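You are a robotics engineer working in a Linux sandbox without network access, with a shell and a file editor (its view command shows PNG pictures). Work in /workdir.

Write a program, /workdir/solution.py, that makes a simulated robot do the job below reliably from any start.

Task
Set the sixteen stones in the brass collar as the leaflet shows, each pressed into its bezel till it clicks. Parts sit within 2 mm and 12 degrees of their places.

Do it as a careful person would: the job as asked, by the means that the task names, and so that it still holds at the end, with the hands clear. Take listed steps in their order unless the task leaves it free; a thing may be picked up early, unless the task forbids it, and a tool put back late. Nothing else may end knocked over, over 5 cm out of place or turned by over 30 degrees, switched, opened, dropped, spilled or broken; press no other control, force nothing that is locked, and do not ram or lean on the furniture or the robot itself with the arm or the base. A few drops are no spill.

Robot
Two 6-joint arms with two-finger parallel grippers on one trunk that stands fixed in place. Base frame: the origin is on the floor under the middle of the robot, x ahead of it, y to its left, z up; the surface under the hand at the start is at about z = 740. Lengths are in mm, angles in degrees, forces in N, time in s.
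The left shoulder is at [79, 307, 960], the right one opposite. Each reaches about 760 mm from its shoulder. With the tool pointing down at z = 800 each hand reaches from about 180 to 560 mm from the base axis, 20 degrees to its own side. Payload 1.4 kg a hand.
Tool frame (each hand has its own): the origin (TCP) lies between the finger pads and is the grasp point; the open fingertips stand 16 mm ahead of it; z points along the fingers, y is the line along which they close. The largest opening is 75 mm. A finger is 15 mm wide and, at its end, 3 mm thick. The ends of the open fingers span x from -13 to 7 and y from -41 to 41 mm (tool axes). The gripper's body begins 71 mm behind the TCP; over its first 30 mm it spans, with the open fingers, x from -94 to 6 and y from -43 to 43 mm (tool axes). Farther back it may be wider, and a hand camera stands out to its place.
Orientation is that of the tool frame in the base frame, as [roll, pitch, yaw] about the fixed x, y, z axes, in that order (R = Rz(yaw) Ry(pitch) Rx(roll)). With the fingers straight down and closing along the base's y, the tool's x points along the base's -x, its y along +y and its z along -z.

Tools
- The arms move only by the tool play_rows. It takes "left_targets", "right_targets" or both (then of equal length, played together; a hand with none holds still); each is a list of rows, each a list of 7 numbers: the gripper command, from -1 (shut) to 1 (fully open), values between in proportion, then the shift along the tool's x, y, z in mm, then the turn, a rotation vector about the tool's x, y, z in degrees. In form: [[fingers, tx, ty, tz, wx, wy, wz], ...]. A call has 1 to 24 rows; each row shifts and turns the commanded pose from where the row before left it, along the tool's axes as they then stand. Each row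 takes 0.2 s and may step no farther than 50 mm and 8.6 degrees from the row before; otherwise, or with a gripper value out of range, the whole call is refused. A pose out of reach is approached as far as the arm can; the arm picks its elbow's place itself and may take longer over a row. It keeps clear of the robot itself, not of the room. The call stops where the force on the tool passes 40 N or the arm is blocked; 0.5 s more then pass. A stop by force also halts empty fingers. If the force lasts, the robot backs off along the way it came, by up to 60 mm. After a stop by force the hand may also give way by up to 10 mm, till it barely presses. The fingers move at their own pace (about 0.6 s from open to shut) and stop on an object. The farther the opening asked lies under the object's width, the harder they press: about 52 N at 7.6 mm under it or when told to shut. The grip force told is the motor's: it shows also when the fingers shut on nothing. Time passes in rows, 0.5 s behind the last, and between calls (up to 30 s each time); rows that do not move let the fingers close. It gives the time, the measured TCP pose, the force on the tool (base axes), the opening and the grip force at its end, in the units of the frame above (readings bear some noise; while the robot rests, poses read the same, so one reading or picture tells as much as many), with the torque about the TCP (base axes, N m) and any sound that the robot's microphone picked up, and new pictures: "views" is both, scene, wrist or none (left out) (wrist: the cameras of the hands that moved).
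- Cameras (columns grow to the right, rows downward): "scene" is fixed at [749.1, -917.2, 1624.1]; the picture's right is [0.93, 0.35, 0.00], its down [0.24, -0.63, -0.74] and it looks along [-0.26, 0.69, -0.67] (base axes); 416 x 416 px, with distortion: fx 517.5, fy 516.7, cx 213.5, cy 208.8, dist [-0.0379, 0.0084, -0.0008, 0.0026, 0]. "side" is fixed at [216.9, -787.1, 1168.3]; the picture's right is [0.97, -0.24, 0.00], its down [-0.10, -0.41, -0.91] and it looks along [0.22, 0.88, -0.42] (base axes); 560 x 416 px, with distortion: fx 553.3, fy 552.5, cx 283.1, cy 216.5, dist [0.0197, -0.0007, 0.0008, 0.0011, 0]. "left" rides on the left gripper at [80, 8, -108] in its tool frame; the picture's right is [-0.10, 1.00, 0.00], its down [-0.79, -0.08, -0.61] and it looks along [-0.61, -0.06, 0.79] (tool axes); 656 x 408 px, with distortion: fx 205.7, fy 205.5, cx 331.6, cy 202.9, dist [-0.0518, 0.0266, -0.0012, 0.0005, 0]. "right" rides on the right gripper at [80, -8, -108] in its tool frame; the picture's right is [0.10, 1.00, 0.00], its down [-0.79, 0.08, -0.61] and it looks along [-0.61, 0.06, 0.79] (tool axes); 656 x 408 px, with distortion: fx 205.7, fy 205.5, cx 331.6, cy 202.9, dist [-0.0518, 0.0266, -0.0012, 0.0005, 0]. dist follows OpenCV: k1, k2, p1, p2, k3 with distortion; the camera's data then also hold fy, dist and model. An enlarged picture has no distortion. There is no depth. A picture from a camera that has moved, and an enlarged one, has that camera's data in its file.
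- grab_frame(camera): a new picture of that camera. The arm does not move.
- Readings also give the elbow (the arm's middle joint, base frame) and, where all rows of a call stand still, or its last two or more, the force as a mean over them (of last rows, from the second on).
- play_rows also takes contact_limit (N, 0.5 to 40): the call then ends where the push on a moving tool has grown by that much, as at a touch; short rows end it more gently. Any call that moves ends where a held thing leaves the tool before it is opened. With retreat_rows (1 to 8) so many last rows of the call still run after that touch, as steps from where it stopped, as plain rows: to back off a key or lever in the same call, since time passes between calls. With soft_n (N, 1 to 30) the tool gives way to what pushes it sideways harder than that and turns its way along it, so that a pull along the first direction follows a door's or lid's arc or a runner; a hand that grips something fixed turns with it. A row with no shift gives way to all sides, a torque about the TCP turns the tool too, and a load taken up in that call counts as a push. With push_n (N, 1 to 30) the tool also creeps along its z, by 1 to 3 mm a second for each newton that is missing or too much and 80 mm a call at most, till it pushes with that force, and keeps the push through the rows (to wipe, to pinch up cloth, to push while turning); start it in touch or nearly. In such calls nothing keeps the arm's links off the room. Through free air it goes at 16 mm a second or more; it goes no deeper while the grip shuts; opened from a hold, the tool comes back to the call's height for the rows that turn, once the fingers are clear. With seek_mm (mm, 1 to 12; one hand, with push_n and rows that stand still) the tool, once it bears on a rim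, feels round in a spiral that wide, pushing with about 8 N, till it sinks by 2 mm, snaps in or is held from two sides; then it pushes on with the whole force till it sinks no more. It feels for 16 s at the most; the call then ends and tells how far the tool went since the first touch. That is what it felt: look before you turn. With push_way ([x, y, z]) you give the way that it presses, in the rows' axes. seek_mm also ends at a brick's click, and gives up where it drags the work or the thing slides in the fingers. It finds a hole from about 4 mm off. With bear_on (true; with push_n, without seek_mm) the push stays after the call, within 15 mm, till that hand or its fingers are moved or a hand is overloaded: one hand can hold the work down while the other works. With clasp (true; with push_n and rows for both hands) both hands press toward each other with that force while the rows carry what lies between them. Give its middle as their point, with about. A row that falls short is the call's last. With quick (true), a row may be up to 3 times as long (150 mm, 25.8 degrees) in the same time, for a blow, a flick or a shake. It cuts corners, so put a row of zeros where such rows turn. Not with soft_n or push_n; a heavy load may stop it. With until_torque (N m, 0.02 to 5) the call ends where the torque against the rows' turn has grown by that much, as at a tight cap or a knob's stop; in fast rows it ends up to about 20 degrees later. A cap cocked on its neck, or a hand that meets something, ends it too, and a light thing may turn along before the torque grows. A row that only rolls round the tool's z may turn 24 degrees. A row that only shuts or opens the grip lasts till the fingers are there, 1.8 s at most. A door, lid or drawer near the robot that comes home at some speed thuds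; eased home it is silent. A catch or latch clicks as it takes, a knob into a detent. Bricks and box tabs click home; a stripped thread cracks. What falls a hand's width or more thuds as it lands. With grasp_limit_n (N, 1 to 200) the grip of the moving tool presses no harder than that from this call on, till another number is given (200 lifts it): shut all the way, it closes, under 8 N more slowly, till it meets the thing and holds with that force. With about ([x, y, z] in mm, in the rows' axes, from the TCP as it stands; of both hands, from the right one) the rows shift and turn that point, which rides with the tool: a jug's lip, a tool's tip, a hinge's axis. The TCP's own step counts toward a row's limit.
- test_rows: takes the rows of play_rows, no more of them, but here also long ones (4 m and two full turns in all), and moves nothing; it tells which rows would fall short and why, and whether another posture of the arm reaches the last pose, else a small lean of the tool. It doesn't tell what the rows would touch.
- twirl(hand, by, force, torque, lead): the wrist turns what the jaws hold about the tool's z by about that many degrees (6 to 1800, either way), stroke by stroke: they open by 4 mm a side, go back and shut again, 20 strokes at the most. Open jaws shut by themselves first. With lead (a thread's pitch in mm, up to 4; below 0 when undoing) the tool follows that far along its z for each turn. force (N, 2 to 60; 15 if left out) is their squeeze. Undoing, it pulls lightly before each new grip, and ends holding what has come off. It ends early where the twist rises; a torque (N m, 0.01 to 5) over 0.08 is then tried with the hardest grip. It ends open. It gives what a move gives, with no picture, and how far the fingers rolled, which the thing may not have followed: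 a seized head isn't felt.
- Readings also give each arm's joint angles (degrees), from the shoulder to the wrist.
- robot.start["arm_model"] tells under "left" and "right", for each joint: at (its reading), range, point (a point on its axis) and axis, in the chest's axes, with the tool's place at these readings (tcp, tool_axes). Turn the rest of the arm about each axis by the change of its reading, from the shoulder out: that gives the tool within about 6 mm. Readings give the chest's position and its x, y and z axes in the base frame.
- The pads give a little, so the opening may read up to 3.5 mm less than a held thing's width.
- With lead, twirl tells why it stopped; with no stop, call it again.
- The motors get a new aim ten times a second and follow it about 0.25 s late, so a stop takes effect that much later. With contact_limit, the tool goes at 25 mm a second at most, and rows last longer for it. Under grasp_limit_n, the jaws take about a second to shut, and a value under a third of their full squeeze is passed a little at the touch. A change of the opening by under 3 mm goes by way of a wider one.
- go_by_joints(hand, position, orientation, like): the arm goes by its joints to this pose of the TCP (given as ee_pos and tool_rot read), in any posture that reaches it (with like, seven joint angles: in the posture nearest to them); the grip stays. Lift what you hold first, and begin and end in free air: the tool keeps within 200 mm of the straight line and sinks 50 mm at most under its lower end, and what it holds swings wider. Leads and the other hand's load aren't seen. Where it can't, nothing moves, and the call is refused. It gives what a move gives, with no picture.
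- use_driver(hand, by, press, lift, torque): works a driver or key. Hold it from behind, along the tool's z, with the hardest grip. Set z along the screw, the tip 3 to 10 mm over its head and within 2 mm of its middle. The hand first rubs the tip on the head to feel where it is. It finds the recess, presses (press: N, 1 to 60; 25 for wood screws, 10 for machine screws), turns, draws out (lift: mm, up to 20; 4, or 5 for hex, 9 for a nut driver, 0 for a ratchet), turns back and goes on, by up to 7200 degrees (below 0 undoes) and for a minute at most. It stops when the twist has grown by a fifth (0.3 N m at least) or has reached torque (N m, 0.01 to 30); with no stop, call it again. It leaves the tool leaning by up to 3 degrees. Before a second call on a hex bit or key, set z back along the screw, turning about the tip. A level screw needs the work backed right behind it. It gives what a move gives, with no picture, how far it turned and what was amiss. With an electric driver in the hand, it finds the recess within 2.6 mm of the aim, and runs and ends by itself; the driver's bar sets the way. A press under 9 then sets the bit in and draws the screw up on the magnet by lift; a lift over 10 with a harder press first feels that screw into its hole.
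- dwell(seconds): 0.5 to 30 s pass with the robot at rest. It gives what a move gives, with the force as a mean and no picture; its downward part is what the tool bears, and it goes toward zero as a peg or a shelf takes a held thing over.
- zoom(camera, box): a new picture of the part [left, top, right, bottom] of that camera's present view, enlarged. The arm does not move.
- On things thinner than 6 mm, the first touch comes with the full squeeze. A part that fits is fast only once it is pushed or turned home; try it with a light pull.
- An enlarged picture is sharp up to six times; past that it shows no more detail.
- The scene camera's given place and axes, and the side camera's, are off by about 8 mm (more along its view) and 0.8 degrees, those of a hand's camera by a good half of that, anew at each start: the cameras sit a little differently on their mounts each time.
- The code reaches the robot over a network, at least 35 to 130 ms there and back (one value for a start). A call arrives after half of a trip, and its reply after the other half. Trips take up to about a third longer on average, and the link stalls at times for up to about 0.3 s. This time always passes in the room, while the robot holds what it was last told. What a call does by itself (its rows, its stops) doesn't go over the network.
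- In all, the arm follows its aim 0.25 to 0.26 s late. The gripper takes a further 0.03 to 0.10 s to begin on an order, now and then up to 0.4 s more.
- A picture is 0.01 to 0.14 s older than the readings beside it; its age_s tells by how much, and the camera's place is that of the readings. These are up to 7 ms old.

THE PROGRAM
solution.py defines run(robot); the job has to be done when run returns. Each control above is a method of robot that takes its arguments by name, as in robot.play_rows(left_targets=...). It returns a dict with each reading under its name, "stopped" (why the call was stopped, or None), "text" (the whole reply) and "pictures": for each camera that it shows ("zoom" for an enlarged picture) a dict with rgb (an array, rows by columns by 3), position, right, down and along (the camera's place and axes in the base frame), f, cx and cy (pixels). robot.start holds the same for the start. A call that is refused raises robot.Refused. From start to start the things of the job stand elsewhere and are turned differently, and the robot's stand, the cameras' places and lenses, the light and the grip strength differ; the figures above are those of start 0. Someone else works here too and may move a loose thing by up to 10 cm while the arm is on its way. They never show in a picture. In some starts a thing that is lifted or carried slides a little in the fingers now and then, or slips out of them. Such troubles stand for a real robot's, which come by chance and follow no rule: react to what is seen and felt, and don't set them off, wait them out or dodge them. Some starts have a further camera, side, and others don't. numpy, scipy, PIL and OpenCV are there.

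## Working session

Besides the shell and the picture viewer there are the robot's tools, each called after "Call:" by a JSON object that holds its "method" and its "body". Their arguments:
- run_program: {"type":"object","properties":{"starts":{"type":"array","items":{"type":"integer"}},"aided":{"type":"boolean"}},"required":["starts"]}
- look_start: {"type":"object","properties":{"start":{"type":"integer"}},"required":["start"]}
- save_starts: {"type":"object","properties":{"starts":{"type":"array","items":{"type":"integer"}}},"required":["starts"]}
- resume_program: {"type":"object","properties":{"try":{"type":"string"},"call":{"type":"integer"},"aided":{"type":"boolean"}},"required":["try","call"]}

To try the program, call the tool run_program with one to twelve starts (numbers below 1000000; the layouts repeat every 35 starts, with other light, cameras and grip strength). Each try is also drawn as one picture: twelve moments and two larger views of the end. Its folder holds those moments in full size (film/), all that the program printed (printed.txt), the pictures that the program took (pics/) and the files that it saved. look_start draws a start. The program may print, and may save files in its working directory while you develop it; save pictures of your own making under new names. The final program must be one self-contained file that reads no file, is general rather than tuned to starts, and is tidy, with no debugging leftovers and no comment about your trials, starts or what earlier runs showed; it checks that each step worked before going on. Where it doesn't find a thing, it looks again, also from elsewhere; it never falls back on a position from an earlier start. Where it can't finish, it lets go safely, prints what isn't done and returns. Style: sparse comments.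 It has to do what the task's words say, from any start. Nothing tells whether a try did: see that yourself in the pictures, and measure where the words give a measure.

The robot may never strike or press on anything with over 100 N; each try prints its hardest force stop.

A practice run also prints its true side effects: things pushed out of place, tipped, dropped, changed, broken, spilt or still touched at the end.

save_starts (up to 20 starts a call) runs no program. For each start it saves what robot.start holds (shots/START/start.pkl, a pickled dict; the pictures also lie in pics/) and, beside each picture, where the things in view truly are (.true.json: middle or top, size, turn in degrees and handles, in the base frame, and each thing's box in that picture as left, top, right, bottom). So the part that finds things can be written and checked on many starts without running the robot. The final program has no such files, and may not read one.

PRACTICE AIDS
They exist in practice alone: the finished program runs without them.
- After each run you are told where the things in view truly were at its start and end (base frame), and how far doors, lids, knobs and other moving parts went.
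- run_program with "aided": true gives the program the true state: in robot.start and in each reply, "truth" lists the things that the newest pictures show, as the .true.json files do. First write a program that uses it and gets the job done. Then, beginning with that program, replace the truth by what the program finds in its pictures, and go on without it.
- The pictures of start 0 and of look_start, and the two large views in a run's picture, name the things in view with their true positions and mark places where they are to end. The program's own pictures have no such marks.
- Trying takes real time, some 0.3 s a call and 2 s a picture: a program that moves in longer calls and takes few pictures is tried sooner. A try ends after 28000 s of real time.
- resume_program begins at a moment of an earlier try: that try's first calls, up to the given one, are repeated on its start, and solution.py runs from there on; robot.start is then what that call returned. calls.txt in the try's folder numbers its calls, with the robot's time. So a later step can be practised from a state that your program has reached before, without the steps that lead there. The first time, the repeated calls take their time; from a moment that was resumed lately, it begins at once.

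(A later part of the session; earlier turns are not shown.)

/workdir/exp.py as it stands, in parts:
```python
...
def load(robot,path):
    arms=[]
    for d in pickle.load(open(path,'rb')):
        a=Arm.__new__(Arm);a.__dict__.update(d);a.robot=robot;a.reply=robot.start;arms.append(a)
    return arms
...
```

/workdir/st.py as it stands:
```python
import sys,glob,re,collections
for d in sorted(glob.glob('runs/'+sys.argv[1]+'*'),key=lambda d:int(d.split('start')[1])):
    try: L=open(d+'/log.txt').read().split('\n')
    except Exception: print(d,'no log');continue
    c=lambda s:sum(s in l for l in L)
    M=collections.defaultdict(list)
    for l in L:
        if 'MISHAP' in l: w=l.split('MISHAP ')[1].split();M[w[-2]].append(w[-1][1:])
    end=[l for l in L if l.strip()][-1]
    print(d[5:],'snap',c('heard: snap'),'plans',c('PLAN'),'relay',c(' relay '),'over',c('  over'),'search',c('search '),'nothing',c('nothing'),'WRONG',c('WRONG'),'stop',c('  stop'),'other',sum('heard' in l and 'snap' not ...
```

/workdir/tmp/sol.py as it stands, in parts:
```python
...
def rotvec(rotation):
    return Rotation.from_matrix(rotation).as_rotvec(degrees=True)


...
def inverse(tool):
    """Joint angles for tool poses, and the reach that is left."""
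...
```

Call:
{"method": "run_program", "body": {"starts": [30,36,39,43,44,46,48,50,54,55,59,61], "aided": true}}

```text
start 30: the program ran to its end; ended at 111 s after 72 calls; force stops 0; side effects: none; picture: runs/037_start30/film.png
truly, at the start (base frame, mm): small round red stone middle [668.0, 304.0, 758.0], turned 174.0 degrees; square blue stone middle [453.0, 219.0, 746.0], turned 3.0 degrees; small round white stone middle [481.0, 413.0, 758.0], turned -11.0 degrees; large round red stone middle [615.0, -106.0, 758.0], turned -163.0 degrees; small round white stone middle [324.0, 243.0, 746.0], turned -80.0 degrees; square blue stone middle [673.0, -157.0, 746.0], turned -118.0 degrees; small round red stone middle [382.0, 384.0, 746.0], turned 178.0 degrees; small round teal stone middle [454.0, 130.0, 746.0], turned -138.0 degrees; oval orange stone middle [455.0, 330.0, 746.0], turned -46.0 degrees; large round teal stone middle [458.0, 78.0, 750.0], turned 90.0 degrees; oval blue stone middle [496.0, -33.0, 758.0], turned -69.0 degrees; teardrop teal stone middle [650.0, 438.0, 758.0], turned -50.0 degrees; oval blue stone middle [425.0, 267.0, 746.0], turned 171.0 degrees; large round teal stone middle [473.0, 174.0, 758.0], turned -153.0 degrees; oval orange stone middle [663.0, -57.0, 758.0], turned 179.0 degrees; small round teal stone middle [464.0, -167.0, 746.0], turned -82.0 degrees
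truly, at the end (base frame, mm): small round red stone middle [668.0, 304.0, 758.0], turned 174.0 degrees; square blue stone middle [453.0, 219.0, 746.0], turned 3.0 degrees; small round white stone middle [481.0, 413.0, 758.0], turned -11.0 degrees; large round red stone middle [615.0, -106.0, 758.0], turned -163.0 degrees; small round white stone middle [324.0, 243.0, 746.0], turned -80.0 degrees; square blue stone middle [673.0, -157.0, 746.0], turned -118.0 degrees; small round red stone middle [382.0, 384.0, 746.0], turned 178.0 degrees; small round teal stone middle [454.0, 130.0, 746.0], turned -138.0 degrees; oval orange stone middle [455.0, 330.0, 746.0], turned -46.0 degrees; large round teal stone middle [458.0, 78.0, 750.0], turned 90.0 degrees; oval blue stone middle [496.0, -33.0, 758.0], turned -69.0 degrees; teardrop teal stone middle [650.0, 438.0, 758.0], turned -50.0 degrees; oval blue stone middle [425.0, 267.0, 746.0], turned 171.0 degrees; large round teal stone middle [473.0, 174.0, 758.0], turned -153.0 degrees; oval orange stone middle [663.0, -57.0, 758.0], turned 179.0 degrees; small round teal stone middle [464.0, -167.0, 746.0], turned -82.0 degrees

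start 36: the program ran to its end; ended at 1565 s after 972 calls; force stops 0; side effects: none; picture: runs/037_start36/film.png
truly, at the start (base frame, mm): small round red stone middle [466.0, 492.0, 746.0], turned 71.0 degrees; square blue stone middle [402.0, 67.0, 746.0], turned 8.0 degrees; small round white stone middle [353.0, 435.0, 746.0], turned 25.0 degrees; large round red stone middle [532.0, -60.0, 758.0], turned 6.0 degrees; small round white stone middle [507.0, 508.0, 746.0], turned 58.0 degrees; square blue stone middle [308.0, 35.0, 746.0], turned 28.0 degrees; small round red stone middle [628.0, 351.0, 758.0], turned 34.0 degrees; small round teal stone middle [626.0, 408.0, 758.0], turned 110.0 degrees; oval orange stone middle [574.0, 354.0, 758.0], turned 41.0 degrees; large round teal stone middle [513.0, -124.0, 758.0], turned 13.0 degrees; oval blue stone middle [605.0, -29.0, 758.0], turned -88.0 degrees; teardrop teal stone middle [392.0, 409.0, 746.0], turned -177.0 degrees; oval blue stone middle [411.0, -175.0, 746.0], turned -84.0 degrees; large round teal stone middle [365.0, 367.0, 746.0], turned 168.0 degrees; oval orange stone middle [441.0, -60.0, 758.0], turned 57.0 degrees; small round teal stone middle [713.0, -153.0, 746.0], turned -22.0 degrees
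truly, at the end (base frame, mm): small round red stone middle [569.0, 230.0, 760.0], turned -137.0 degrees; square blue stone middle [538.0, 94.0, 760.0], turned 89.0 degrees; small round white stone middle [516.0, 121.0, 760.0], turned -79.0 degrees; large round red stone middle [508.0, 155.0, 760.0], turned 38.0 degrees; small round white stone middle [516.0, 189.0, 760.0], turned -77.0 degrees; square blue stone middle [538.0, 216.0, 760.0], turned 89.0 degrees; small round red stone middle [569.0, 80.0, 760.0], turned 74.0 degrees; small round teal stone middle [551.0, 261.0, 760.0], turned 42.0 degrees; oval orange stone middle [520.0, 65.0, 760.0], turned 88.0 degrees; large round teal stone middle [495.0, 90.0, 760.0], turned -19.0 degrees; oval blue stone middle [479.0, 121.0, 760.0], turned -91.0 degrees; teardrop teal stone middle [470.0, 155.0, 760.0], turned -90.0 degrees; oval blue stone middle [479.0, 189.0, 760.0], turned -87.0 degrees; large round teal stone middle [495.0, 220.0, 760.0], turned 31.0 degrees; oval orange stone middle [520.0, 245.0, 760.0], turned 91.0 degrees; small round teal stone middle [551.0, 49.0, 760.0], turned 68.0 degrees

start 39: the program ran to its end; ended at 2697 s after 1592 calls; force stops 0; side effects: none; picture: runs/037_start39/film.png
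truly, at the start (base frame, mm): small round red stone middle [429.0, 55.0, 746.0], turned 104.0 degrees; square blue stone middle [508.0, -277.0, 746.0], turned -112.0 degrees; small round white stone middle [615.0, 343.0, 758.0], turned -72.0 degrees; large round red stone middle [431.0, -168.0, 746.0], turned 179.0 degrees; small round white stone middle [713.0, 365.0, 746.0], turned 90.0 degrees; square blue stone middle [505.0, -237.0, 747.0], turned 13.0 degrees; small round red stone middle [507.0, 92.0, 746.0], turned 137.0 degrees; small round teal stone middle [732.0, 220.0, 758.0], turned -143.0 degrees; oval orange stone middle [537.0, 196.0, 758.0], turned -177.0 degrees; large round teal stone middle [527.0, -136.0, 758.0], turned 55.0 degrees; oval blue stone middle [572.0, -213.0, 758.0], turned 178.0 degrees; teardrop teal stone middle [408.0, 122.0, 746.0], turned 95.0 degrees; oval blue stone middle [362.0, -36.0, 746.0], turned 16.0 degrees; large round teal stone middle [536.0, 364.0, 746.0], turned -152.0 degrees; oval orange stone middle [505.0, 142.0, 746.0], turned -172.0 degrees; small round teal stone middle [625.0, -315.0, 746.0], turned 20.0 degrees
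truly, at the end (base frame, mm): small round red stone middle [670.0, 131.0, 760.0], turned 106.0 degrees; square blue stone middle [638.0, 116.0, 760.0], turned -1.0 degrees; small round white stone middle [617.0, 89.0, 760.0], turned -92.0 degrees; large round red stone middle [609.0, 55.0, 760.0], turned -153.0 degrees; small round white stone middle [616.0, 22.0, 760.0], turned 170.0 degrees; square blue stone middle [638.0, -5.0, 760.0], turned 90.0 degrees; small round red stone middle [378.0, -71.0, 746.0], turned 1.0 degrees; small round teal stone middle [651.0, -50.0, 760.0], turned 150.0 degrees; oval orange stone middle [621.0, 145.0, 760.0], turned -92.0 degrees; large round teal stone middle [596.0, -10.0, 760.0], turned 6.0 degrees; oval blue stone middle [580.0, 21.0, 760.0], turned -91.0 degrees; teardrop teal stone middle [571.0, 56.0, 760.0], turned -90.0 degrees; oval blue stone middle [580.0, 90.0, 760.0], turned 89.0 degrees; large round teal stone middle [596.0, 121.0, 760.0], turned 101.0 degrees; oval orange stone middle [620.0, -34.0, 760.0], turned 89.0 degrees; small round teal stone middle [652.0, 161.0, 760.0], turned 113.0 degrees

start 43: the program ran to its end; ended at 1377 s after 932 calls; force stops 0; side effects: none; picture: runs/037_start43/film.png
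truly, at the start (base frame, mm): small round red stone middle [543.0, 444.0, 746.0], turned -131.0 degrees; square blue stone middle [385.0, 204.0, 746.0], turned -99.0 degrees; small round white stone middle [344.0, 362.0, 746.0], turned -165.0 degrees; large round red stone middle [461.0, -118.0, 758.0], turned -127.0 degrees; small round white stone middle [412.0, 407.0, 746.0], turned 139.0 degrees; square blue stone middle [298.0, -99.0, 746.0], turned -167.0 degrees; small round red stone middle [578.0, 246.0, 758.0], turned 56.0 degrees; small round teal stone middle [640.0, 363.0, 758.0], turned 121.0 degrees; oval orange stone middle [380.0, 252.0, 746.0], turned -176.0 degrees; large round teal stone middle [408.0, -169.0, 746.0], turned 100.0 degrees; oval blue stone middle [388.0, 10.0, 746.0], turned -143.0 degrees; teardrop teal stone middle [478.0, 414.0, 746.0], turned -2.0 degrees; oval blue stone middle [608.0, -234.0, 746.0], turned -99.0 degrees; large round teal stone middle [312.0, 143.0, 746.0], turned 68.0 degrees; oval orange stone middle [486.0, -194.0, 751.0], turned -11.0 degrees; small round teal stone middle [546.0, -203.0, 746.0], turned 12.0 degrees
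truly, at the end (base frame, mm): small round red stone middle [569.0, 30.0, 760.0], turned 157.0 degrees; square blue stone middle [538.0, 166.0, 760.0], turned -178.0 degrees; small round white stone middle [516.0, 139.0, 760.0], turned 165.0 degrees; large round red stone middle [508.0, 105.0, 760.0], turned -86.0 degrees; small round white stone middle [516.0, 71.0, 760.0], turned 38.0 degrees; square blue stone middle [538.0, 44.0, 760.0], turned -180.0 degrees; small round red stone middle [569.0, 180.0, 760.0], turned -3.0 degrees; small round teal stone middle [551.0, 211.0, 760.0], turned 57.0 degrees; oval orange stone middle [520.0, 195.0, 760.0], turned 89.0 degrees; large round teal stone middle [495.0, 40.0, 760.0], turned 128.0 degrees; oval blue stone middle [480.0, 139.0, 760.0], turned -90.0 degrees; teardrop teal stone middle [470.0, 105.0, 760.0], turned -89.0 degrees; oval blue stone middle [480.0, 71.0, 760.0], turned -88.0 degrees; large round teal stone middle [495.0, 170.0, 760.0], turned -25.0 degrees; oval orange stone middle [520.0, 15.0, 760.0], turned -89.0 degrees; small round teal stone middle [551.0, -1.0, 760.0], turned 142.0 degrees
Trying again with the oval blue stone: it lies otherwise.

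start 44: the program ran to its end; ended at 2911 s after 1819 calls; force stops 4, the hardest at 40 N; side effects: none; picture: runs/037_start44/film.png
truly, at the start (base frame, mm): small round red stone middle [455.0, -12.0, 746.0], turned 83.0 degrees; square blue stone middle [573.0, -209.0, 758.0], turned -117.0 degrees; small round white stone middle [589.0, 138.0, 758.0], turned -113.0 degrees; large round red stone middle [510.0, -371.0, 746.0], turned 123.0 degrees; small round white stone middle [423.0, -34.0, 746.0], turned -103.0 degrees; square blue stone middle [714.0, -229.0, 758.0], turned 107.0 degrees; small round red stone middle [545.0, 252.0, 747.0], turned -180.0 degrees; small round teal stone middle [462.0, -139.0, 746.0], turned 6.0 degrees; oval orange stone middle [512.0, -156.0, 747.0], turned 101.0 degrees; large round teal stone middle [432.0, -206.0, 746.0], turned -51.0 degrees; oval blue stone middle [629.0, -255.0, 758.0], turned 39.0 degrees; teardrop teal stone middle [700.0, 254.0, 749.0], turned 105.0 degrees; oval blue stone middle [755.0, -192.0, 758.0], turned -129.0 degrees; large round teal stone middle [761.0, 105.0, 758.0], turned -62.0 degrees; oval orange stone middle [558.0, -395.0, 746.0], turned 125.0 degrees; small round teal stone middle [563.0, -333.0, 758.0], turned 180.0 degrees
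truly, at the end (base frame, mm): small round red stone middle [669.0, 31.0, 760.0], turned 122.0 degrees; square blue stone middle [638.0, -105.0, 760.0], turned -90.0 degrees; small round white stone middle [616.0, -78.0, 760.0], turned -155.0 degrees; large round red stone middle [608.0, -45.0, 760.0], turned 155.0 degrees; small round white stone middle [616.0, -11.0, 760.0], turned -83.0 degrees; square blue stone middle [638.0, 16.0, 760.0], turned 179.0 degrees; small round red stone middle [669.0, -120.0, 760.0], turned 97.0 degrees; small round teal stone middle [651.0, 61.0, 760.0], turned 35.0 degrees; oval orange stone middle [620.0, -135.0, 760.0], turned 87.0 degrees; large round teal stone middle [595.0, 20.0, 760.0], turned -21.0 degrees; oval blue stone middle [580.0, -10.0, 760.0], turned 90.0 degrees; teardrop teal stone middle [570.0, -45.0, 760.0], turned -86.0 degrees; oval blue stone middle [580.0, -79.0, 760.0], turned -92.0 degrees; large round teal stone middle [596.0, -110.0, 760.0], turned -83.0 degrees; oval orange stone middle [620.0, 45.0, 760.0], turned 90.0 degrees; small round teal stone middle [651.0, -150.0, 760.0], turned -155.0 degrees

start 46: the program ran to its end; ended at 1534 s after 1038 calls; force stops 0; side effects: none; picture: runs/037_start46/film.png
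truly, at the start (base frame, mm): small round red stone middle [556.0, 250.0, 758.0], turned -32.0 degrees; square blue stone middle [472.0, -211.0, 758.0], turned 167.0 degrees; small round white stone middle [511.0, 335.0, 758.0], turned 74.0 degrees; large round red stone middle [421.0, 107.0, 758.0], turned 19.0 degrees; small round white stone middle [570.0, 368.0, 747.0], turned 25.0 degrees; square blue stone middle [449.0, -121.0, 758.0], turned -122.0 degrees; small round red stone middle [521.0, 437.0, 746.0], turned -59.0 degrees; small round teal stone middle [452.0, 267.0, 758.0], turned -26.0 degrees; oval orange stone middle [600.0, 234.0, 758.0], turned 30.0 degrees; large round teal stone middle [400.0, -6.0, 746.0], turned 175.0 degrees; oval blue stone middle [324.0, -139.0, 746.0], turned -16.0 degrees; teardrop teal stone middle [365.0, 73.0, 746.0], turned -158.0 degrees; oval blue stone middle [574.0, -209.0, 758.0], turned 85.0 degrees; large round teal stone middle [607.0, 302.0, 758.0], turned 35.0 degrees; oval orange stone middle [624.0, -111.0, 758.0], turned -53.0 degrees; small round teal stone middle [275.0, -63.0, 746.0], turned 168.0 degrees
truly, at the end (base frame, mm): small round red stone middle [569.0, -20.0, 760.0], turned -44.0 degrees; square blue stone middle [538.0, -6.0, 760.0], turned 179.0 degrees; small round white stone middle [516.0, 89.0, 760.0], turned 37.0 degrees; large round red stone middle [508.0, 55.0, 760.0], turned 50.0 degrees; small round white stone middle [516.0, 21.0, 760.0], turned 79.0 degrees; square blue stone middle [538.0, 116.0, 760.0], turned -91.0 degrees; small round red stone middle [569.0, 130.0, 760.0], turned -137.0 degrees; small round teal stone middle [551.0, 161.0, 760.0], turned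 -60.0 degrees; oval orange stone middle [520.0, 145.0, 760.0], turned 91.0 degrees; large round teal stone middle [495.0, 120.0, 760.0], turned 157.0 degrees; oval blue stone middle [480.0, 89.0, 760.0], turned 89.0 degrees; teardrop teal stone middle [470.0, 55.0, 760.0], turned -90.0 degrees; oval blue stone middle [480.0, 21.0, 760.0], turned 89.0 degrees; large round teal stone middle [495.0, -10.0, 760.0], turned 33.0 degrees; oval orange stone middle [520.0, -35.0, 760.0], turned -89.0 degrees; small round teal stone middle [551.0, -51.0, 760.0], turned 134.0 degrees

start 48: the program ran to its end; ended at 1764 s after 1101 calls; force stops 0; side effects: none; picture: runs/037_start48/film.png
truly, at the start (base frame, mm): small round red stone middle [401.0, 115.0, 746.0], turned 93.0 degrees; square blue stone middle [396.0, 55.0, 746.0], turned 90.0 degrees; small round white stone middle [500.0, 362.0, 746.0], turned 178.0 degrees; large round red stone middle [351.0, 82.0, 746.0], turned -48.0 degrees; small round white stone middle [588.0, 313.0, 746.0], turned 13.0 degrees; square blue stone middle [642.0, -193.0, 758.0], turned -104.0 degrees; small round red stone middle [292.0, 212.0, 746.0], turned 26.0 degrees; small round teal stone middle [388.0, 294.0, 746.0], turned 99.0 degrees; oval orange stone middle [592.0, 165.0, 758.0], turned -113.0 degrees; large round teal stone middle [421.0, -61.0, 758.0], turned -135.0 degrees; oval blue stone middle [373.0, -255.0, 746.0], turned 57.0 degrees; teardrop teal stone middle [634.0, 277.0, 758.0], turned 133.0 degrees; oval blue stone middle [582.0, -242.0, 758.0], turned -68.0 degrees; large round teal stone middle [430.0, 274.0, 758.0], turned 77.0 degrees; oval orange stone middle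 [599.0, -178.0, 758.0], turned 7.0 degrees; small round teal stone middle [389.0, -272.0, 747.0], turned -98.0 degrees
truly, at the end (base frame, mm): small round red stone middle [569.0, 80.0, 760.0], turned 34.0 degrees; square blue stone middle [538.0, -56.0, 760.0], turned 178.0 degrees; small round white stone middle [516.0, 39.0, 760.0], turned 152.0 degrees; large round red stone middle [508.0, 5.0, 760.0], turned -16.0 degrees; small round white stone middle [516.0, -29.0, 760.0], turned -98.0 degrees; square blue stone middle [538.0, 66.0, 760.0], turned -89.0 degrees; small round red stone middle [569.0, -70.0, 760.0], turned 4.0 degrees; small round teal stone middle [551.0, 111.0, 760.0], turned 54.0 degrees; oval orange stone middle [520.0, 95.0, 760.0], turned -91.0 degrees; large round teal stone middle [495.0, 70.0, 760.0], turned -102.0 degrees; oval blue stone middle [479.0, -29.0, 760.0], turned 93.0 degrees; teardrop teal stone middle [470.0, 5.0, 760.0], turned -90.0 degrees; oval blue stone middle [480.0, 39.0, 760.0], turned -92.0 degrees; large round teal stone middle [495.0, -60.0, 760.0], turned 22.0 degrees; oval orange stone middle [520.0, -85.0, 760.0], turned 92.0 degrees; small round teal stone middle [551.0, -101.0, 760.0], turned -34.0 degrees
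Trying again with the square blue stone: it lies otherwise.

start 50: the program ran to its end; ended at 1546 s after 1014 calls; force stops 0; side effects: none; picture: runs/037_start50/film.png
truly, at the start (base frame, mm): small round red stone middle [380.0, -9.0, 746.0], turned -93.0 degrees; square blue stone middle [393.0, -185.0, 746.0], turned -78.0 degrees; small round white stone middle [401.0, 344.0, 746.0], turned 116.0 degrees; large round red stone middle [494.0, -207.0, 758.0], turned -28.0 degrees; small round white stone middle [408.0, 273.0, 746.0], turned -92.0 degrees; square blue stone middle [625.0, -195.0, 758.0], turned -33.0 degrees; small round red stone middle [370.0, 149.0, 746.0], turned -101.0 degrees; small round teal stone middle [296.0, 312.0, 746.0], turned 138.0 degrees; oval orange stone middle [278.0, 361.0, 746.0], turned 139.0 degrees; large round teal stone middle [427.0, 100.0, 758.0], turned 129.0 degrees; oval blue stone middle [502.0, -273.0, 746.0], turned 154.0 degrees; teardrop teal stone middle [357.0, 386.0, 746.0], turned -82.0 degrees; oval blue stone middle [603.0, -95.0, 758.0], turned -172.0 degrees; large round teal stone middle [538.0, 235.0, 758.0], turned -161.0 degrees; oval orange stone middle [616.0, -135.0, 758.0], turned 122.0 degrees; small round teal stone middle [564.0, -179.0, 758.0], turned -149.0 degrees
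truly, at the end (base frame, mm): small round red stone middle [569.0, 130.0, 760.0], turned -103.0 degrees; square blue stone middle [538.0, -6.0, 760.0], turned 4.0 degrees; small round white stone middle [516.0, 21.0, 760.0], turned 128.0 degrees; large round red stone middle [508.0, 55.0, 760.0], turned -44.0 degrees; small round white stone middle [516.0, 89.0, 760.0], turned -110.0 degrees; square blue stone middle [538.0, 116.0, 760.0], turned -1.0 degrees; small round red stone middle [569.0, -20.0, 760.0], turned -113.0 degrees; small round teal stone middle [551.0, 161.0, 760.0], turned 169.0 degrees; oval orange stone middle [520.0, 145.0, 760.0], turned 89.0 degrees; large round teal stone middle [495.0, -10.0, 760.0], turned 100.0 degrees; oval blue stone middle [480.0, 89.0, 760.0], turned 88.0 degrees; teardrop teal stone middle [470.0, 55.0, 760.0], turned -90.0 degrees; oval blue stone middle [480.0, 21.0, 760.0], turned -88.0 degrees; large round teal stone middle [495.0, 120.0, 760.0], turned -177.0 degrees; oval orange stone middle [520.0, -35.0, 760.0], turned 91.0 degrees; small round teal stone middle [551.0, -51.0, 760.0], turned -124.0 degrees

start 54: the program ran to its end; ended at 1568 s after 966 calls; force stops 0; side effects: none; picture: runs/037_start54/film.png
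truly, at the start (base frame, mm): small round red stone middle [437.0, 306.0, 758.0], turned -114.0 degrees; square blue stone middle [456.0, -230.0, 758.0], turned -14.0 degrees; small round white stone middle [615.0, 203.0, 758.0], turned -63.0 degrees; large round red stone middle [583.0, -255.0, 746.0], turned 148.0 degrees; small round white stone middle [562.0, 203.0, 758.0], turned 150.0 degrees; square blue stone middle [499.0, -176.0, 758.0], turned -63.0 degrees; small round red stone middle [356.0, 310.0, 746.0], turned 161.0 degrees; small round teal stone middle [623.0, 295.0, 758.0], turned 13.0 degrees; oval orange stone middle [640.0, 364.0, 746.0], turned 54.0 degrees; large round teal stone middle [609.0, -109.0, 758.0], turned 171.0 degrees; oval blue stone middle [425.0, -9.0, 758.0], turned -76.0 degrees; teardrop teal stone middle [571.0, 434.0, 746.0], turned -79.0 degrees; oval blue stone middle [642.0, -168.0, 758.0], turned 29.0 degrees; large round teal stone middle [406.0, 238.0, 746.0], turned -4.0 degrees; oval orange stone middle [391.0, 131.0, 746.0], turned -128.0 degrees; small round teal stone middle [385.0, 83.0, 747.0], turned -93.0 degrees
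truly, at the end (base frame, mm): small round red stone middle [569.0, 131.0, 760.0], turned -171.0 degrees; square blue stone middle [538.0, 116.0, 760.0], turned 0.0 degrees; small round white stone middle [516.0, 22.0, 760.0], turned -34.0 degrees; large round red stone middle [508.0, 56.0, 760.0], turned -133.0 degrees; small round white stone middle [516.0, 89.0, 760.0], turned 132.0 degrees; square blue stone middle [538.0, -5.0, 760.0], turned 0.0 degrees; small round red stone middle [569.0, -20.0, 760.0], turned 143.0 degrees; small round teal stone middle [551.0, 161.0, 760.0], turned -64.0 degrees; oval orange stone middle [520.0, -34.0, 760.0], turned 91.0 degrees; large round teal stone middle [496.0, -10.0, 760.0], turned -173.0 degrees; oval blue stone middle [480.0, 90.0, 760.0], turned -90.0 degrees; teardrop teal stone middle [470.0, 55.0, 760.0], turned -89.0 degrees; oval blue stone middle [480.0, 21.0, 760.0], turned 89.0 degrees; large round teal stone middle [495.0, 121.0, 760.0], turned -33.0 degrees; oval orange stone middle [520.0, 145.0, 760.0], turned -89.0 degrees; small round teal stone middle [551.0, -50.0, 760.0], turned 147.0 degrees
Trying again with the oval blue stone: it is not between the fingers.

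start 55: the program ran to its end; ended at 2012 s after 1242 calls; force stops 0; side effects: none; picture: runs/037_start55/film.png
truly, at the start (base frame, mm): small round red stone middle [559.0, 314.0, 746.0], turned 58.0 degrees; square blue stone middle [707.0, -250.0, 758.0], turned 84.0 degrees; small round white stone middle [393.0, 139.0, 746.0], turned -135.0 degrees; large round red stone middle [458.0, 105.0, 746.0], turned -3.0 degrees; small round white stone middle [460.0, 180.0, 746.0], turned -88.0 degrees; square blue stone middle [389.0, -211.0, 746.0], turned 29.0 degrees; small round red stone middle [529.0, 158.0, 758.0], turned -131.0 degrees; small round teal stone middle [475.0, -117.0, 758.0], turned 77.0 degrees; oval orange stone middle [474.0, 223.0, 758.0], turned -130.0 degrees; large round teal stone middle [436.0, -36.0, 750.0], turned 99.0 degrees; oval blue stone middle [670.0, -291.0, 758.0], turned 156.0 degrees; teardrop teal stone middle [615.0, 215.0, 758.0], turned 114.0 degrees; oval blue stone middle [684.0, -191.0, 758.0], turned 178.0 degrees; large round teal stone middle [415.0, -86.0, 746.0], turned -63.0 degrees; oval orange stone middle [532.0, -369.0, 746.0], turned -95.0 degrees; small round teal stone middle [494.0, -319.0, 758.0], turned 81.0 degrees
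truly, at the end (base frame, mm): small round red stone middle [619.0, -120.0, 760.0], turned -29.0 degrees; square blue stone middle [588.0, -105.0, 760.0], turned 90.0 degrees; small round white stone middle [566.0, -11.0, 760.0], turned -123.0 degrees; large round red stone middle [558.0, -45.0, 760.0], turned -8.0 degrees; small round white stone middle [566.0, -79.0, 760.0], turned -157.0 degrees; square blue stone middle [588.0, 16.0, 760.0], turned 88.0 degrees; small round red stone middle [619.0, 31.0, 760.0], turned -127.0 degrees; small round teal stone middle [601.0, -150.0, 760.0], turned 104.0 degrees; oval orange stone middle [570.0, -135.0, 760.0], turned -90.0 degrees; large round teal stone middle [545.0, -110.0, 760.0], turned 133.0 degrees; oval blue stone middle [530.0, -11.0, 760.0], turned -91.0 degrees; teardrop teal stone middle [520.0, -45.0, 760.0], turned -90.0 degrees; oval blue stone middle [530.0, -79.0, 760.0], turned -90.0 degrees; large round teal stone middle [545.0, 20.0, 760.0], turned -46.0 degrees; oval orange stone middle [570.0, 45.0, 760.0], turned -90.0 degrees; small round teal stone middle [601.0, 61.0, 760.0], turned 118.0 degrees

start 59: the program ran to its end; ended at 2179 s after 1355 calls; force stops 0; side effects: none; picture: runs/037_start59/film.png
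truly, at the start (base frame, mm): small round red stone middle [368.0, -87.0, 746.0], turned 24.0 degrees; square blue stone middle [381.0, -129.0, 746.0], turned 58.0 degrees; small round white stone middle [689.0, 93.0, 758.0], turned -113.0 degrees; large round red stone middle [422.0, -368.0, 746.0], turned -94.0 degrees; small round white stone middle [361.0, 93.0, 746.0], turned -32.0 degrees; square blue stone middle [631.0, -318.0, 758.0], turned -159.0 degrees; small round red stone middle [451.0, -72.0, 746.0], turned 126.0 degrees; small round teal stone middle [652.0, 300.0, 746.0], turned 17.0 degrees; oval orange stone middle [457.0, 3.0, 747.0], turned 128.0 degrees; large round teal stone middle [554.0, -354.0, 746.0], turned 60.0 degrees; oval blue stone middle [313.0, -245.0, 746.0], turned 177.0 degrees; teardrop teal stone middle [299.0, 4.0, 746.0], turned -74.0 degrees; oval blue stone middle [442.0, 62.0, 747.0], turned -12.0 degrees; large round teal stone middle [637.0, 182.0, 758.0], turned -179.0 degrees; oval orange stone middle [665.0, -202.0, 758.0], turned 22.0 degrees; small round teal stone middle [670.0, -250.0, 758.0], turned 46.0 degrees
truly, at the end (base frame, mm): small round red stone middle [619.0, 30.0, 760.0], turned 42.0 degrees; square blue stone middle [588.0, 16.0, 760.0], turned 90.0 degrees; small round white stone middle [566.0, -79.0, 760.0], turned -158.0 degrees; large round red stone middle [558.0, -45.0, 760.0], turned -81.0 degrees; small round white stone middle [566.0, -11.0, 760.0], turned -22.0 degrees; square blue stone middle [588.0, -106.0, 760.0], turned -90.0 degrees; small round red stone middle [619.0, -120.0, 760.0], turned 171.0 degrees; small round teal stone middle [601.0, 61.0, 760.0], turned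 -24.0 degrees; oval orange stone middle [570.0, -135.0, 760.0], turned -92.0 degrees; large round teal stone middle [545.0, -110.0, 760.0], turned 54.0 degrees; oval blue stone middle [530.0, -11.0, 760.0], turned 91.0 degrees; teardrop teal stone middle [520.0, -45.0, 760.0], turned -90.0 degrees; oval blue stone middle [530.0, -79.0, 760.0], turned 91.0 degrees; large round teal stone middle [545.0, 20.0, 760.0], turned 166.0 degrees; oval orange stone middle [570.0, 45.0, 760.0], turned 88.0 degrees; small round teal stone middle [601.0, -151.0, 760.0], turned 88.0 degrees
Trying again with the oval blue stone: the fingers do not get round it.
Trying again with the square blue stone: it lies otherwise.

start 61: the program ran to its end; ended at 1521 s after 994 calls; force stops 0; side effects: none; picture: runs/037_start61/film.png
truly, at the start (base frame, mm): small round red stone middle [431.0, 244.0, 758.0], turned -47.0 degrees; square blue stone middle [596.0, -171.0, 758.0], turned -96.0 degrees; small round white stone middle [422.0, 7.0, 758.0], turned -45.0 degrees; large round red stone middle [404.0, -38.0, 746.0], turned -93.0 degrees; small round white stone middle [573.0, 323.0, 758.0], turned 93.0 degrees; square blue stone middle [536.0, -224.0, 758.0], turned -3.0 degrees; small round red stone middle [535.0, -120.0, 758.0], turned -2.0 degrees; small round teal stone middle [456.0, 390.0, 746.0], turned -171.0 degrees; oval orange stone middle [632.0, 363.0, 746.0], turned -124.0 degrees; large round teal stone middle [586.0, -214.0, 758.0], turned 159.0 degrees; oval blue stone middle [352.0, 4.0, 746.0], turned 140.0 degrees; teardrop teal stone middle [395.0, 103.0, 746.0], turned -9.0 degrees; oval blue stone middle [503.0, -181.0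, 758.0], turned 28.0 degrees; large round teal stone middle [538.0, 365.0, 746.0], turned -67.0 degrees; oval orange stone middle [524.0, -295.0, 746.0], turned 36.0 degrees; small round teal stone middle [616.0, -124.0, 758.0], turned 22.0 degrees
truly, at the end (base frame, mm): small round red stone middle [569.0, 130.0, 760.0], turned -99.0 degrees; square blue stone middle [538.0, -6.0, 760.0], turned -90.0 degrees; small round white stone middle [516.0, 21.0, 760.0], turned -83.0 degrees; large round red stone middle [508.0, 55.0, 760.0], turned -95.0 degrees; small round white stone middle [516.0, 89.0, 760.0], turned 78.0 degrees; square blue stone middle [538.0, 116.0, 760.0], turned 0.0 degrees; small round red stone middle [569.0, -20.0, 760.0], turned 20.0 degrees; small round teal stone middle [551.0, 161.0, 760.0], turned 132.0 degrees; oval orange stone middle [520.0, 145.0, 760.0], turned -92.0 degrees; large round teal stone middle [495.0, -10.0, 760.0], turned 176.0 degrees; oval blue stone middle [480.0, 89.0, 760.0], turned -90.0 degrees; teardrop teal stone middle [470.0, 55.0, 760.0], turned -89.0 degrees; oval blue stone middle [480.0, 21.0, 760.0], turned 92.0 degrees; large round teal stone middle [495.0, 120.0, 760.0], turned -170.0 degrees; oval orange stone middle [520.0, -35.0, 760.0], turned 90.0 degrees; small round teal stone middle [551.0, -50.0, 760.0], turned 51.0 degrees
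```

```bash
cd /workdir; python st.py 037; echo; grep -v -E '^ +(File|~|\^|job|arms|locate|raise)' runs/037_start30/log.txt | cut -c1-140 | tail -28; echo; grep PLAN runs/037_start39/log.txt | tail -8 | cut -c1-170; tail -32 runs/037_start39/log.txt | head -22| cut -c1-150
```

```text
037_start30 snap 0 plans 0 relay 0 over 0 search 0 nothing 0 WRONG 0 stop 0 other 0 | dev.Trouble: the collar is not to be found
037_start36 snap 16 plans 21 relay 5 over 41 search 1 nothing 0 WRONG 0 stop 4 other 0 | DONE 1565.1 
037_start39 snap 15 plans 47 relay 13 over 61 search 1 nothing 0 WRONG 1 stop 0 other 0 | dev.Trouble: the small red stone at -78 degrees will not go in
037_start43 snap 16 plans 18 relay 1 over 47 search 3 nothing 1 WRONG 0 stop 0 other 0 | DONE 1377.4  otherwise:49
037_start44 snap 16 plans 49 relay 14 over 60 search 1 nothing 0 WRONG 0 stop 4 other 0 | DONE 2910.9 
037_start46 snap 16 plans 21 relay 5 over 46 search 1 nothing 0 WRONG 1 stop 1 other 0 | DONE 1534.3 
037_start48 snap 16 plans 26 relay 10 over 46 search 2 nothing 1 WRONG 0 stop 0 other 0 | DONE 1764.1  otherwise:133
037_start50 snap 16 plans 20 relay 4 over 53 search 2 nothing 1 WRONG 0 stop 0 other 0 | DONE 1545.6 
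037_start54 snap 16 plans 22 relay 5 over 42 search 1 nothing 0 WRONG 0 stop 0 other 0 | DONE 1568.3  fingers:50
037_start55 snap 16 plans 28 relay 12 over 53 search 2 nothing 2 WRONG 0 stop 0 other 0 | DONE 2012.1 
037_start59 snap 16 plans 32 relay 15 over 47 search 3 nothing 1 WRONG 0 stop 3 other 0 | DONE 2178.7  it:68 otherwise:147
037_start61 snap 16 plans 21 relay 5 over 50 search 1 nothing 0 WRONG 0 stop 0 other 0 | DONE 1521.0 

errors [ -0.2   0.2   0.3   0.4  -1.2  -2.3 -25.8   0.8  -4.6   3.5   6.8  -0.9  -9.6   0.2   0.3   0.2] rms [1.2 1.1 1.  0.3 0.4 0.2] tip [
collar 0.5211491584777832 [751.8 256.  747.4] [ 0.  0. -8.] 
 sight failed [ 32.6  -5.9 111.1  41.4  -9.8  14.7] (236, 0.6497799415384607) 
collar 0.493815153837204 [750.5 284.  747.4] [ 0.  0. 16.] 
 sight failed [34.1 57.7 54.9 22.9 -8.7  8.7] None 
collar 0.5233542919158936 [763.5 257.5 747.4] [ 0.  0. -4.] 
 sight failed [43.6 57.2 53.4 24.6 -1.   1.1] (155, 0.6779892162945104) 
collar 0.5464667677879333 [674.9 207.2 747.4] [0. 0. 4.] 
 sight failed [ 41.7  27.2  70.7  54.8 -22.1  35.8] (281, 0.7851373355786188) 
collar 0.5160418152809143 [665.  205.6 747.4] [0. 0. 0.] 
 sight failed [43.6 54.6 37.9 56.8 -1.   1. ] (259, 0.7181960716569313) 
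collar 0.5179224610328674 [712.7 219.5 747.4] [  0.   0. -16.] 
 sight failed [44.  51.7 44.5 54.1 -0.8  1. ] (181, 0.7122559333375079) 
collar 0.6052889227867126 [679.6 228.1 747.4] [0. 0. 8.] 
 sight failed [  1.6   3.5 101.4  43.4  16.  -24. ] (303, 0.6795379900961288) 
collar 0.5365159511566162 [711.9 216.3 747.4] [  0.   0. -20.] 
 sight failed [44.4 40.6 64.1 30.5 -0.8  0.7] (213, 0.6925699847563885) 
collar 0.501652717590332 [793.8 320.  747.4] [ 0.  0. 24.] 
 sight failed [33.4 44.1 79.8 11.4 -7.4  7.5] None 
collar 0.6006352305412292 [665.9 201.3 747.4] [0. 0. 0.] 
 sight failed [ 55.1  34.   58.8  77.7 -33.4  72.2] (292, 0.6649193371466974) 
collar 0.5249413847923279 [667.9 203.2 747.4] [0. 0. 4.] 
 sight failed [44.3 51.  44.4 54.1 -0.7  1.2] (264, 0.7325807128475907) 
collar 0.5192859172821045 [668.4 202.3 747.4] [0. 0. 0.] 
 sight failed [44.  51.  44.5 54.  -0.5  0.9] (256, 0.688859654752066) 
Traceback (most recent call last):
dev.Trouble: the collar is not to be found
 

PLAN small red stone at -78 degrees right set [-313. -127.   -6.] (42, 53)->(30, 53) held [-4.8  0.  -3.6] gap 31 cost 4.9 tilt 0->0 t 2307.0 #280
PLAN small red stone at -78 degrees right set [-313. -127.   -6.] (35, 53)->(30, 53) held [-4.8 -0.  -3.6] gap 31 cost 4.8 tilt 0->0 t 2357.3 #286
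PLAN small red stone at -78 degrees right set [-313. -128.   -6.] (42, 53)->(45, 53) held [-4.8 -0.  -3.6] gap 31 cost 4.9 tilt 0->0 t 2405.0 #292
PLAN small red stone at -78 degrees right set [-311. -126.   -6.] (42, 53)->(30, 53) held [-4.8  0.  -3.6] gap 31 cost 4.9 tilt 0->0 t 2454.8 #298
PLAN small red stone at -78 degrees right set [-310. -128.   -6.] (34, 53)->(30, 53) held [-4.8  0.  -3.6] gap 31 cost 4.9 tilt 0->0 t 2505.0 #304
PLAN small red stone at -78 degrees right set [-314. -130.   -6.] (34, 53)->(45, 53) held [-4.8 -0.  -3.6] gap 31 cost 4.7 tilt 0->0 t 2554.9 #310
PLAN small red stone at -78 degrees right set [-308. -127.   -6.] (34, 53)->(30, 53) held [-4.8  0.  -3.6] gap 31 cost 4.8 tilt 0->0 t 2603.4 #316
PLAN small red stone at -78 degrees right set [-311. -127.   -6.] (34, 53)->(45, 53) held [-4.8 -0.  -3.6] gap 31 cost 4.3 tilt 0->0 t 2652.4 #322
  shut 13.6 15.0 moved [-0.1  0.2  0.6] 0.0 under 1.4 ray -0.07 [5.3 5.8] 
  over [-0.2  0.  -0.1] [5.6 6.9] [0 0] 
found small red [-314. -130.   -5.] t0 2 1.2 | d [-2.8 -1.5  1.2] yaw -0.0  #310
collar again [ 1.7 -1.6 -0. ] -0.20159492466072157 False 
PLAN small red stone at -78 degrees right set [-314. -130.   -6.] (34, 53)->(45, 53) held [-4.8 -0.  -3.6] gap 31 cost 4.7 tilt 0->0 t 2554.9 #310
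  hover [77.5 88.1  9.5] [1.4 1.1 0.9] 0.8 
  touch [-0.8 -0.6  1.1] [-2.6 -2.4  5. ] 
  shut 13.6 15.0 moved [0.  0.  0.6] 0.0 under 1.0 ray -0.07 [5.4 5.9] 
  over [-0.1  0.2 -0.1] [5.9 4.4] [0 0] 
found small red [-308. -127.   -5.] t0 2 1.23 | d [-3.2 -1.3  1.2] yaw -0.0  #316
collar again [ 1.4 -1.3 -0. ] -0.18348909962075563 False 
PLAN small red stone at -78 degrees right set [-308. -127.   -6.] (34, 53)->(30, 53) held [-4.8  0.  -3.6] gap 31 cost 4.8 tilt 0->0 t 2603.4 #316
  hover [78.3 88.1  8.7] [1.  1.5 0.7] 0.8 
  touch [-0.2 -0.2  1.2] [-3.1 -2.4  5.2] 
  shut 13.4 15.0 moved [-0.1  0.2  0.2] 0.0 under 1.2 ray -0.07 [5.3 6.6] 
  over [0.3 0.4 0.2] [5.7 6.4] [0 0] 
found small red [-311. -127.   -5.] t0 2 1.18 | d [-3.1 -1.1  1.4] yaw 0.0  #322
collar again [-2.1 -3.3  0. ] -0.18348909962075566 True 
PLAN small red stone at -78 degrees right set [-311. -127.   -6.] (34, 53)->(45, 53) held [-4.8 -0.  -3.6] gap 31 cost 4.3 tilt 0->0 t 2652.4 #322
  hover [77.1 89.7  8.7] [1.2 1.  0.8] -6.7 
  touch [-0.3  0.3  1.6] [-3.3 -3.5  2.1] 
  shut 13.4 15.0 moved [0.  0.  0.6] 0.0 under 1.8 ray -0.07 [5.4 6.4] 
```

```bash
cd /workdir && awk '/PLAN/{p=$0} /  stop/{print p; print a; print b; print $0; n=2; next} n>0{print; n--} {a=b; b=$0}' runs/037_start44/log.txt | cut -c1-175; grep -c rake runs/037_start44/log.txt; grep 'PLAN.* rake' runs/037_*/log.txt | cut -c1-170
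```

```text
PLAN oval blue stone at -18 degrees right rake [  63. -151.    6.] (27, 44)->(27, 44) held [  9.3  -5.2 -15.6] gap 0 cost -3.5 tilt 0->0 t 677.2 #75
PLAN oval blue stone at -18 degrees right rake [  63. -151.    6.] (27, 44)->(27, 44) held [  9.3  -5.2 -15.6] gap 0 cost -3.5 tilt 0->0 t 677.2 #75
  hover [71.9 85.8 10. ] [ 6.6  1.1 -0.1] -6.3 
  stop right stopped in row 1 (right hand): the force on the tool passed its limit at 40 N (the readings are from after the stop); the commanded pose is now the measured one [
   steer left [ -2.8  -0.4 -17.4] 
   steer left [ 0.6 -0.6 -1.9] 
PLAN oval blue stone at -18 degrees right rake [  63. -151.    6.] (27, 44)->(27, 44) held [  9.3  -5.2 -15.6] gap 0 cost -3.5 tilt 0->0 t 677.2 #75
   steer left [ 0.6 -0.6 -1.9] 
  touch [ 3.3 -1.  -0.4] [5.8 1.2 0.3] 
  stop right stopped in row 15 (right hand): the force on the tool passed its limit at 40 N (the readings are from after the stop); the commanded pose is now the measured one 
   steer left [ -2.6  -1.5 -19.6] 
   steer left [-1.6 -1.4  0. ] 
PLAN oval blue stone at -18 degrees right rake [  63. -151.    6.] (27, 44)->(27, 44) held [  9.3  -5.2 -15.6] gap 0 cost -3.5 tilt 0->0 t 677.2 #75
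   steer left [-1.6 -1.4  0. ] 
   steer left [-1.6 -0.9  0. ] 
  stop right stopped in row 4 (right hand): the force on the tool passed its limit at 40 N (the readings are from after the stop); the commanded pose is now the measured one [
  touch [ 2.1  0.4 -4.5] [ 8.1  1.6 -2.9] 
PLAN oval blue stone at -18 degrees right rake [  63. -151.    6.] (27, 44)->(27, 44) held [  9.3  -5.2 -15.6] gap 0 cost -3.5 tilt 0->0 t 677.2 #75
   steer left [-1.6 -0.9  0. ] 
  touch [ 2.1  0.4 -4.5] [ 8.1  1.6 -2.9] 
  stop right stopped in row 7 (right hand): the force on the tool passed its limit at 40 N (the readings are from after the stop); the commanded pose is now the measured one [
   steer left [  2.8  -2.2 -12.6] 
   steer left [ -4.8   0.1 -10.8] 
48
runs/037_start44/log.txt:PLAN teardrop teal stone at 0 degrees left rake [ 12. 304.  -3.] (-6, 45)->(-6, 45) held [ 14.6   2.6 -27.1] gap 0 cost -3.7 tilt 35->35 t 318.9 
runs/037_start44/log.txt:PLAN teardrop teal stone at 0 degrees left rake [-21. 303.  -6.] (-14, 38)->(-14, 38) held [ 13.8  -0.  -18.4] gap 0 cost -3.6 tilt 0->0 t 349.7 
runs/037_start44/log.txt:PLAN oval blue stone at -18 degrees right rake [  63. -151.    6.] (27, 44)->(27, 44) held [  9.3  -5.2 -15.6] gap 0 cost -3.5 tilt 0->0 t 677.2 
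runs/037_start44/log.txt:PLAN large teal stone at -36 degrees left rake [ 74. 153.   6.] (-55, 26)->(-55, 26) held [ 12.6   5.3 -11.1] gap 0 cost 1.0 tilt 0->0 t 1150.6 #
runs/037_start44/log.txt:PLAN large teal stone at -36 degrees left rake [ 73. 194.   6.] (25, 33)->(25, 33) held [ 12.2  -6.2 -12.7] gap 0 cost 0.1 tilt 0->0 t 1186.1 #13
runs/037_start44/log.txt:PLAN large teal stone at -36 degrees left rake [ 54. 158.   6.] (-43, 33)->(-43, 33) held [ 12.2   6.2 -12.7] gap 0 cost -1.2 tilt 0->0 t 1221.2 
```

```bash
cd /workdir && python - <<'E'
import pickle,numpy as np,json,glob
np.set_printoptions(suppress=True,precision=2,linewidth=200)
import sys,os; os.environ['OFF']='1'
from dev import *
class R: pass
for s in range(35):
    r=R();r.start=pickle.load(open(f'shots/{s}/start.pkl','rb'))
    if s in (0,30,22,1):
      for side in ('left','right'):
        a=Arm(r,side,np.eye(4));p=r.start['pictures'][side]
        print(s,side,a.given_mount[:3,3],rotvec(a.given_mount[:3,:3]),p['f'],p['cx'],p['cy'],p['rgb'].shape,r.start[side+'_joint angles'],inverse(a.reading)[0],r.start['chest position'])
E
```

```text
0 left [  79.8    8.5 -107.3] [-28.5 -31.4  91.8] 205.7 331.6 202.9 (408, 656, 3) [-21.0, 5.9, 0.0, 102.6, 71.6, 90.6, -21.0] [ 21.    6.  102.6  71.5   0.6  21. ] [0.0, 0.1, 960.1]
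0 right [  79.3   -8.3 -108.2] [-30.7 -27.8  81.1] 205.7 331.6 202.9 (408, 656, 3) [15.2, 12.0, 0.0, 94.9, 73.0, 89.8, 15.1] [15.1 12.  94.9 73.   0.2 15.1] [0.0, 0.1, 960.1]
1 left [  78.5    8.1 -107.4] [-28.5 -31.4  91.7] 205.7 331.6 202.9 (408, 656, 3) [8.7, 17.7, 0.0, 87.6, 74.5, 90.2, 8.7] [-8.7 17.7 87.7 74.5  0.2 -8.7] [0.1, 0.1, 960.0]
1 right [  80.5   -9.  -108.4] [-30.7 -27.7  81.1] 205.7 331.6 202.9 (408, 656, 3) [-26.8, 5.5, 0.0, 92.4, 81.6, 90.7, -26.6] [-26.7   5.5  92.4  81.6  -0.8 -26.6] [0.1, 0.1, 960.0]
22 left [  80.3    8.3 -107.3] [-28.3 -31.4  91.7] 205.7 331.6 202.9 (408, 656, 3) [-36.0, 4.3, 0.0, 103.8, 71.5, 90.6, -35.9] [ 36.1   4.3 103.8  71.4   0.6  36. ] [-0.0, -0.1, 960.2]
22 right [  79.    -7.8 -108.5] [-30.5 -27.7  81. ] 205.7 331.6 202.9 (408, 656, 3) [30.6, 14.8, 0.0, 91.3, 73.6, 89.6, 30.5] [30.7 14.9 91.4 73.6  0.3 30.6] [-0.0, -0.1, 960.2]
30 left [  78.5    7.4 -107.4] [-28.4 -31.3  91.8] 205.7 331.6 202.9 (408, 656, 3) [2.3, 6.0, 0.0, 102.0, 72.0, 89.7, 2.4] [ -2.3   6.  102.1  71.9  -0.3  -2.3] [0.2, 0.1, 959.9]
30 right [  80.4   -8.7 -108.8] [-30.5 -27.7  81.1] 205.7 331.6 202.9 (408, 656, 3) [-20.8, 6.1, 0.0, 103.1, 71.0, 90.7, -20.8] [-20.8   6.1 103.1  71.   -0.7 -20.8] [0.2, 0.1, 959.9]
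```

```bash
cd /workdir && ls runs/037_start39/d03[0-2]*b.jpg | tail -5; python - <<'E'
import cv2,numpy as np,glob
F=sorted(glob.glob('/workdir/runs/037_start39/d0*b.jpg'))[-2:]+sorted(glob.glob('/workdir/runs/037_start30/pics/*zoom.png'))[-2:]
ims=[cv2.imread(f) for f in F]
cv2.imwrite('/workdir/tmp/a.png',np.vstack([np.hstack(ims[:2]),np.hstack(ims[2:])]))
E
```

```text
runs/037_start39/d0302b.jpg
runs/037_start39/d0308b.jpg
runs/037_start39/d0314b.jpg
runs/037_start39/d0320b.jpg
runs/037_start39/d0326b.jpg
```

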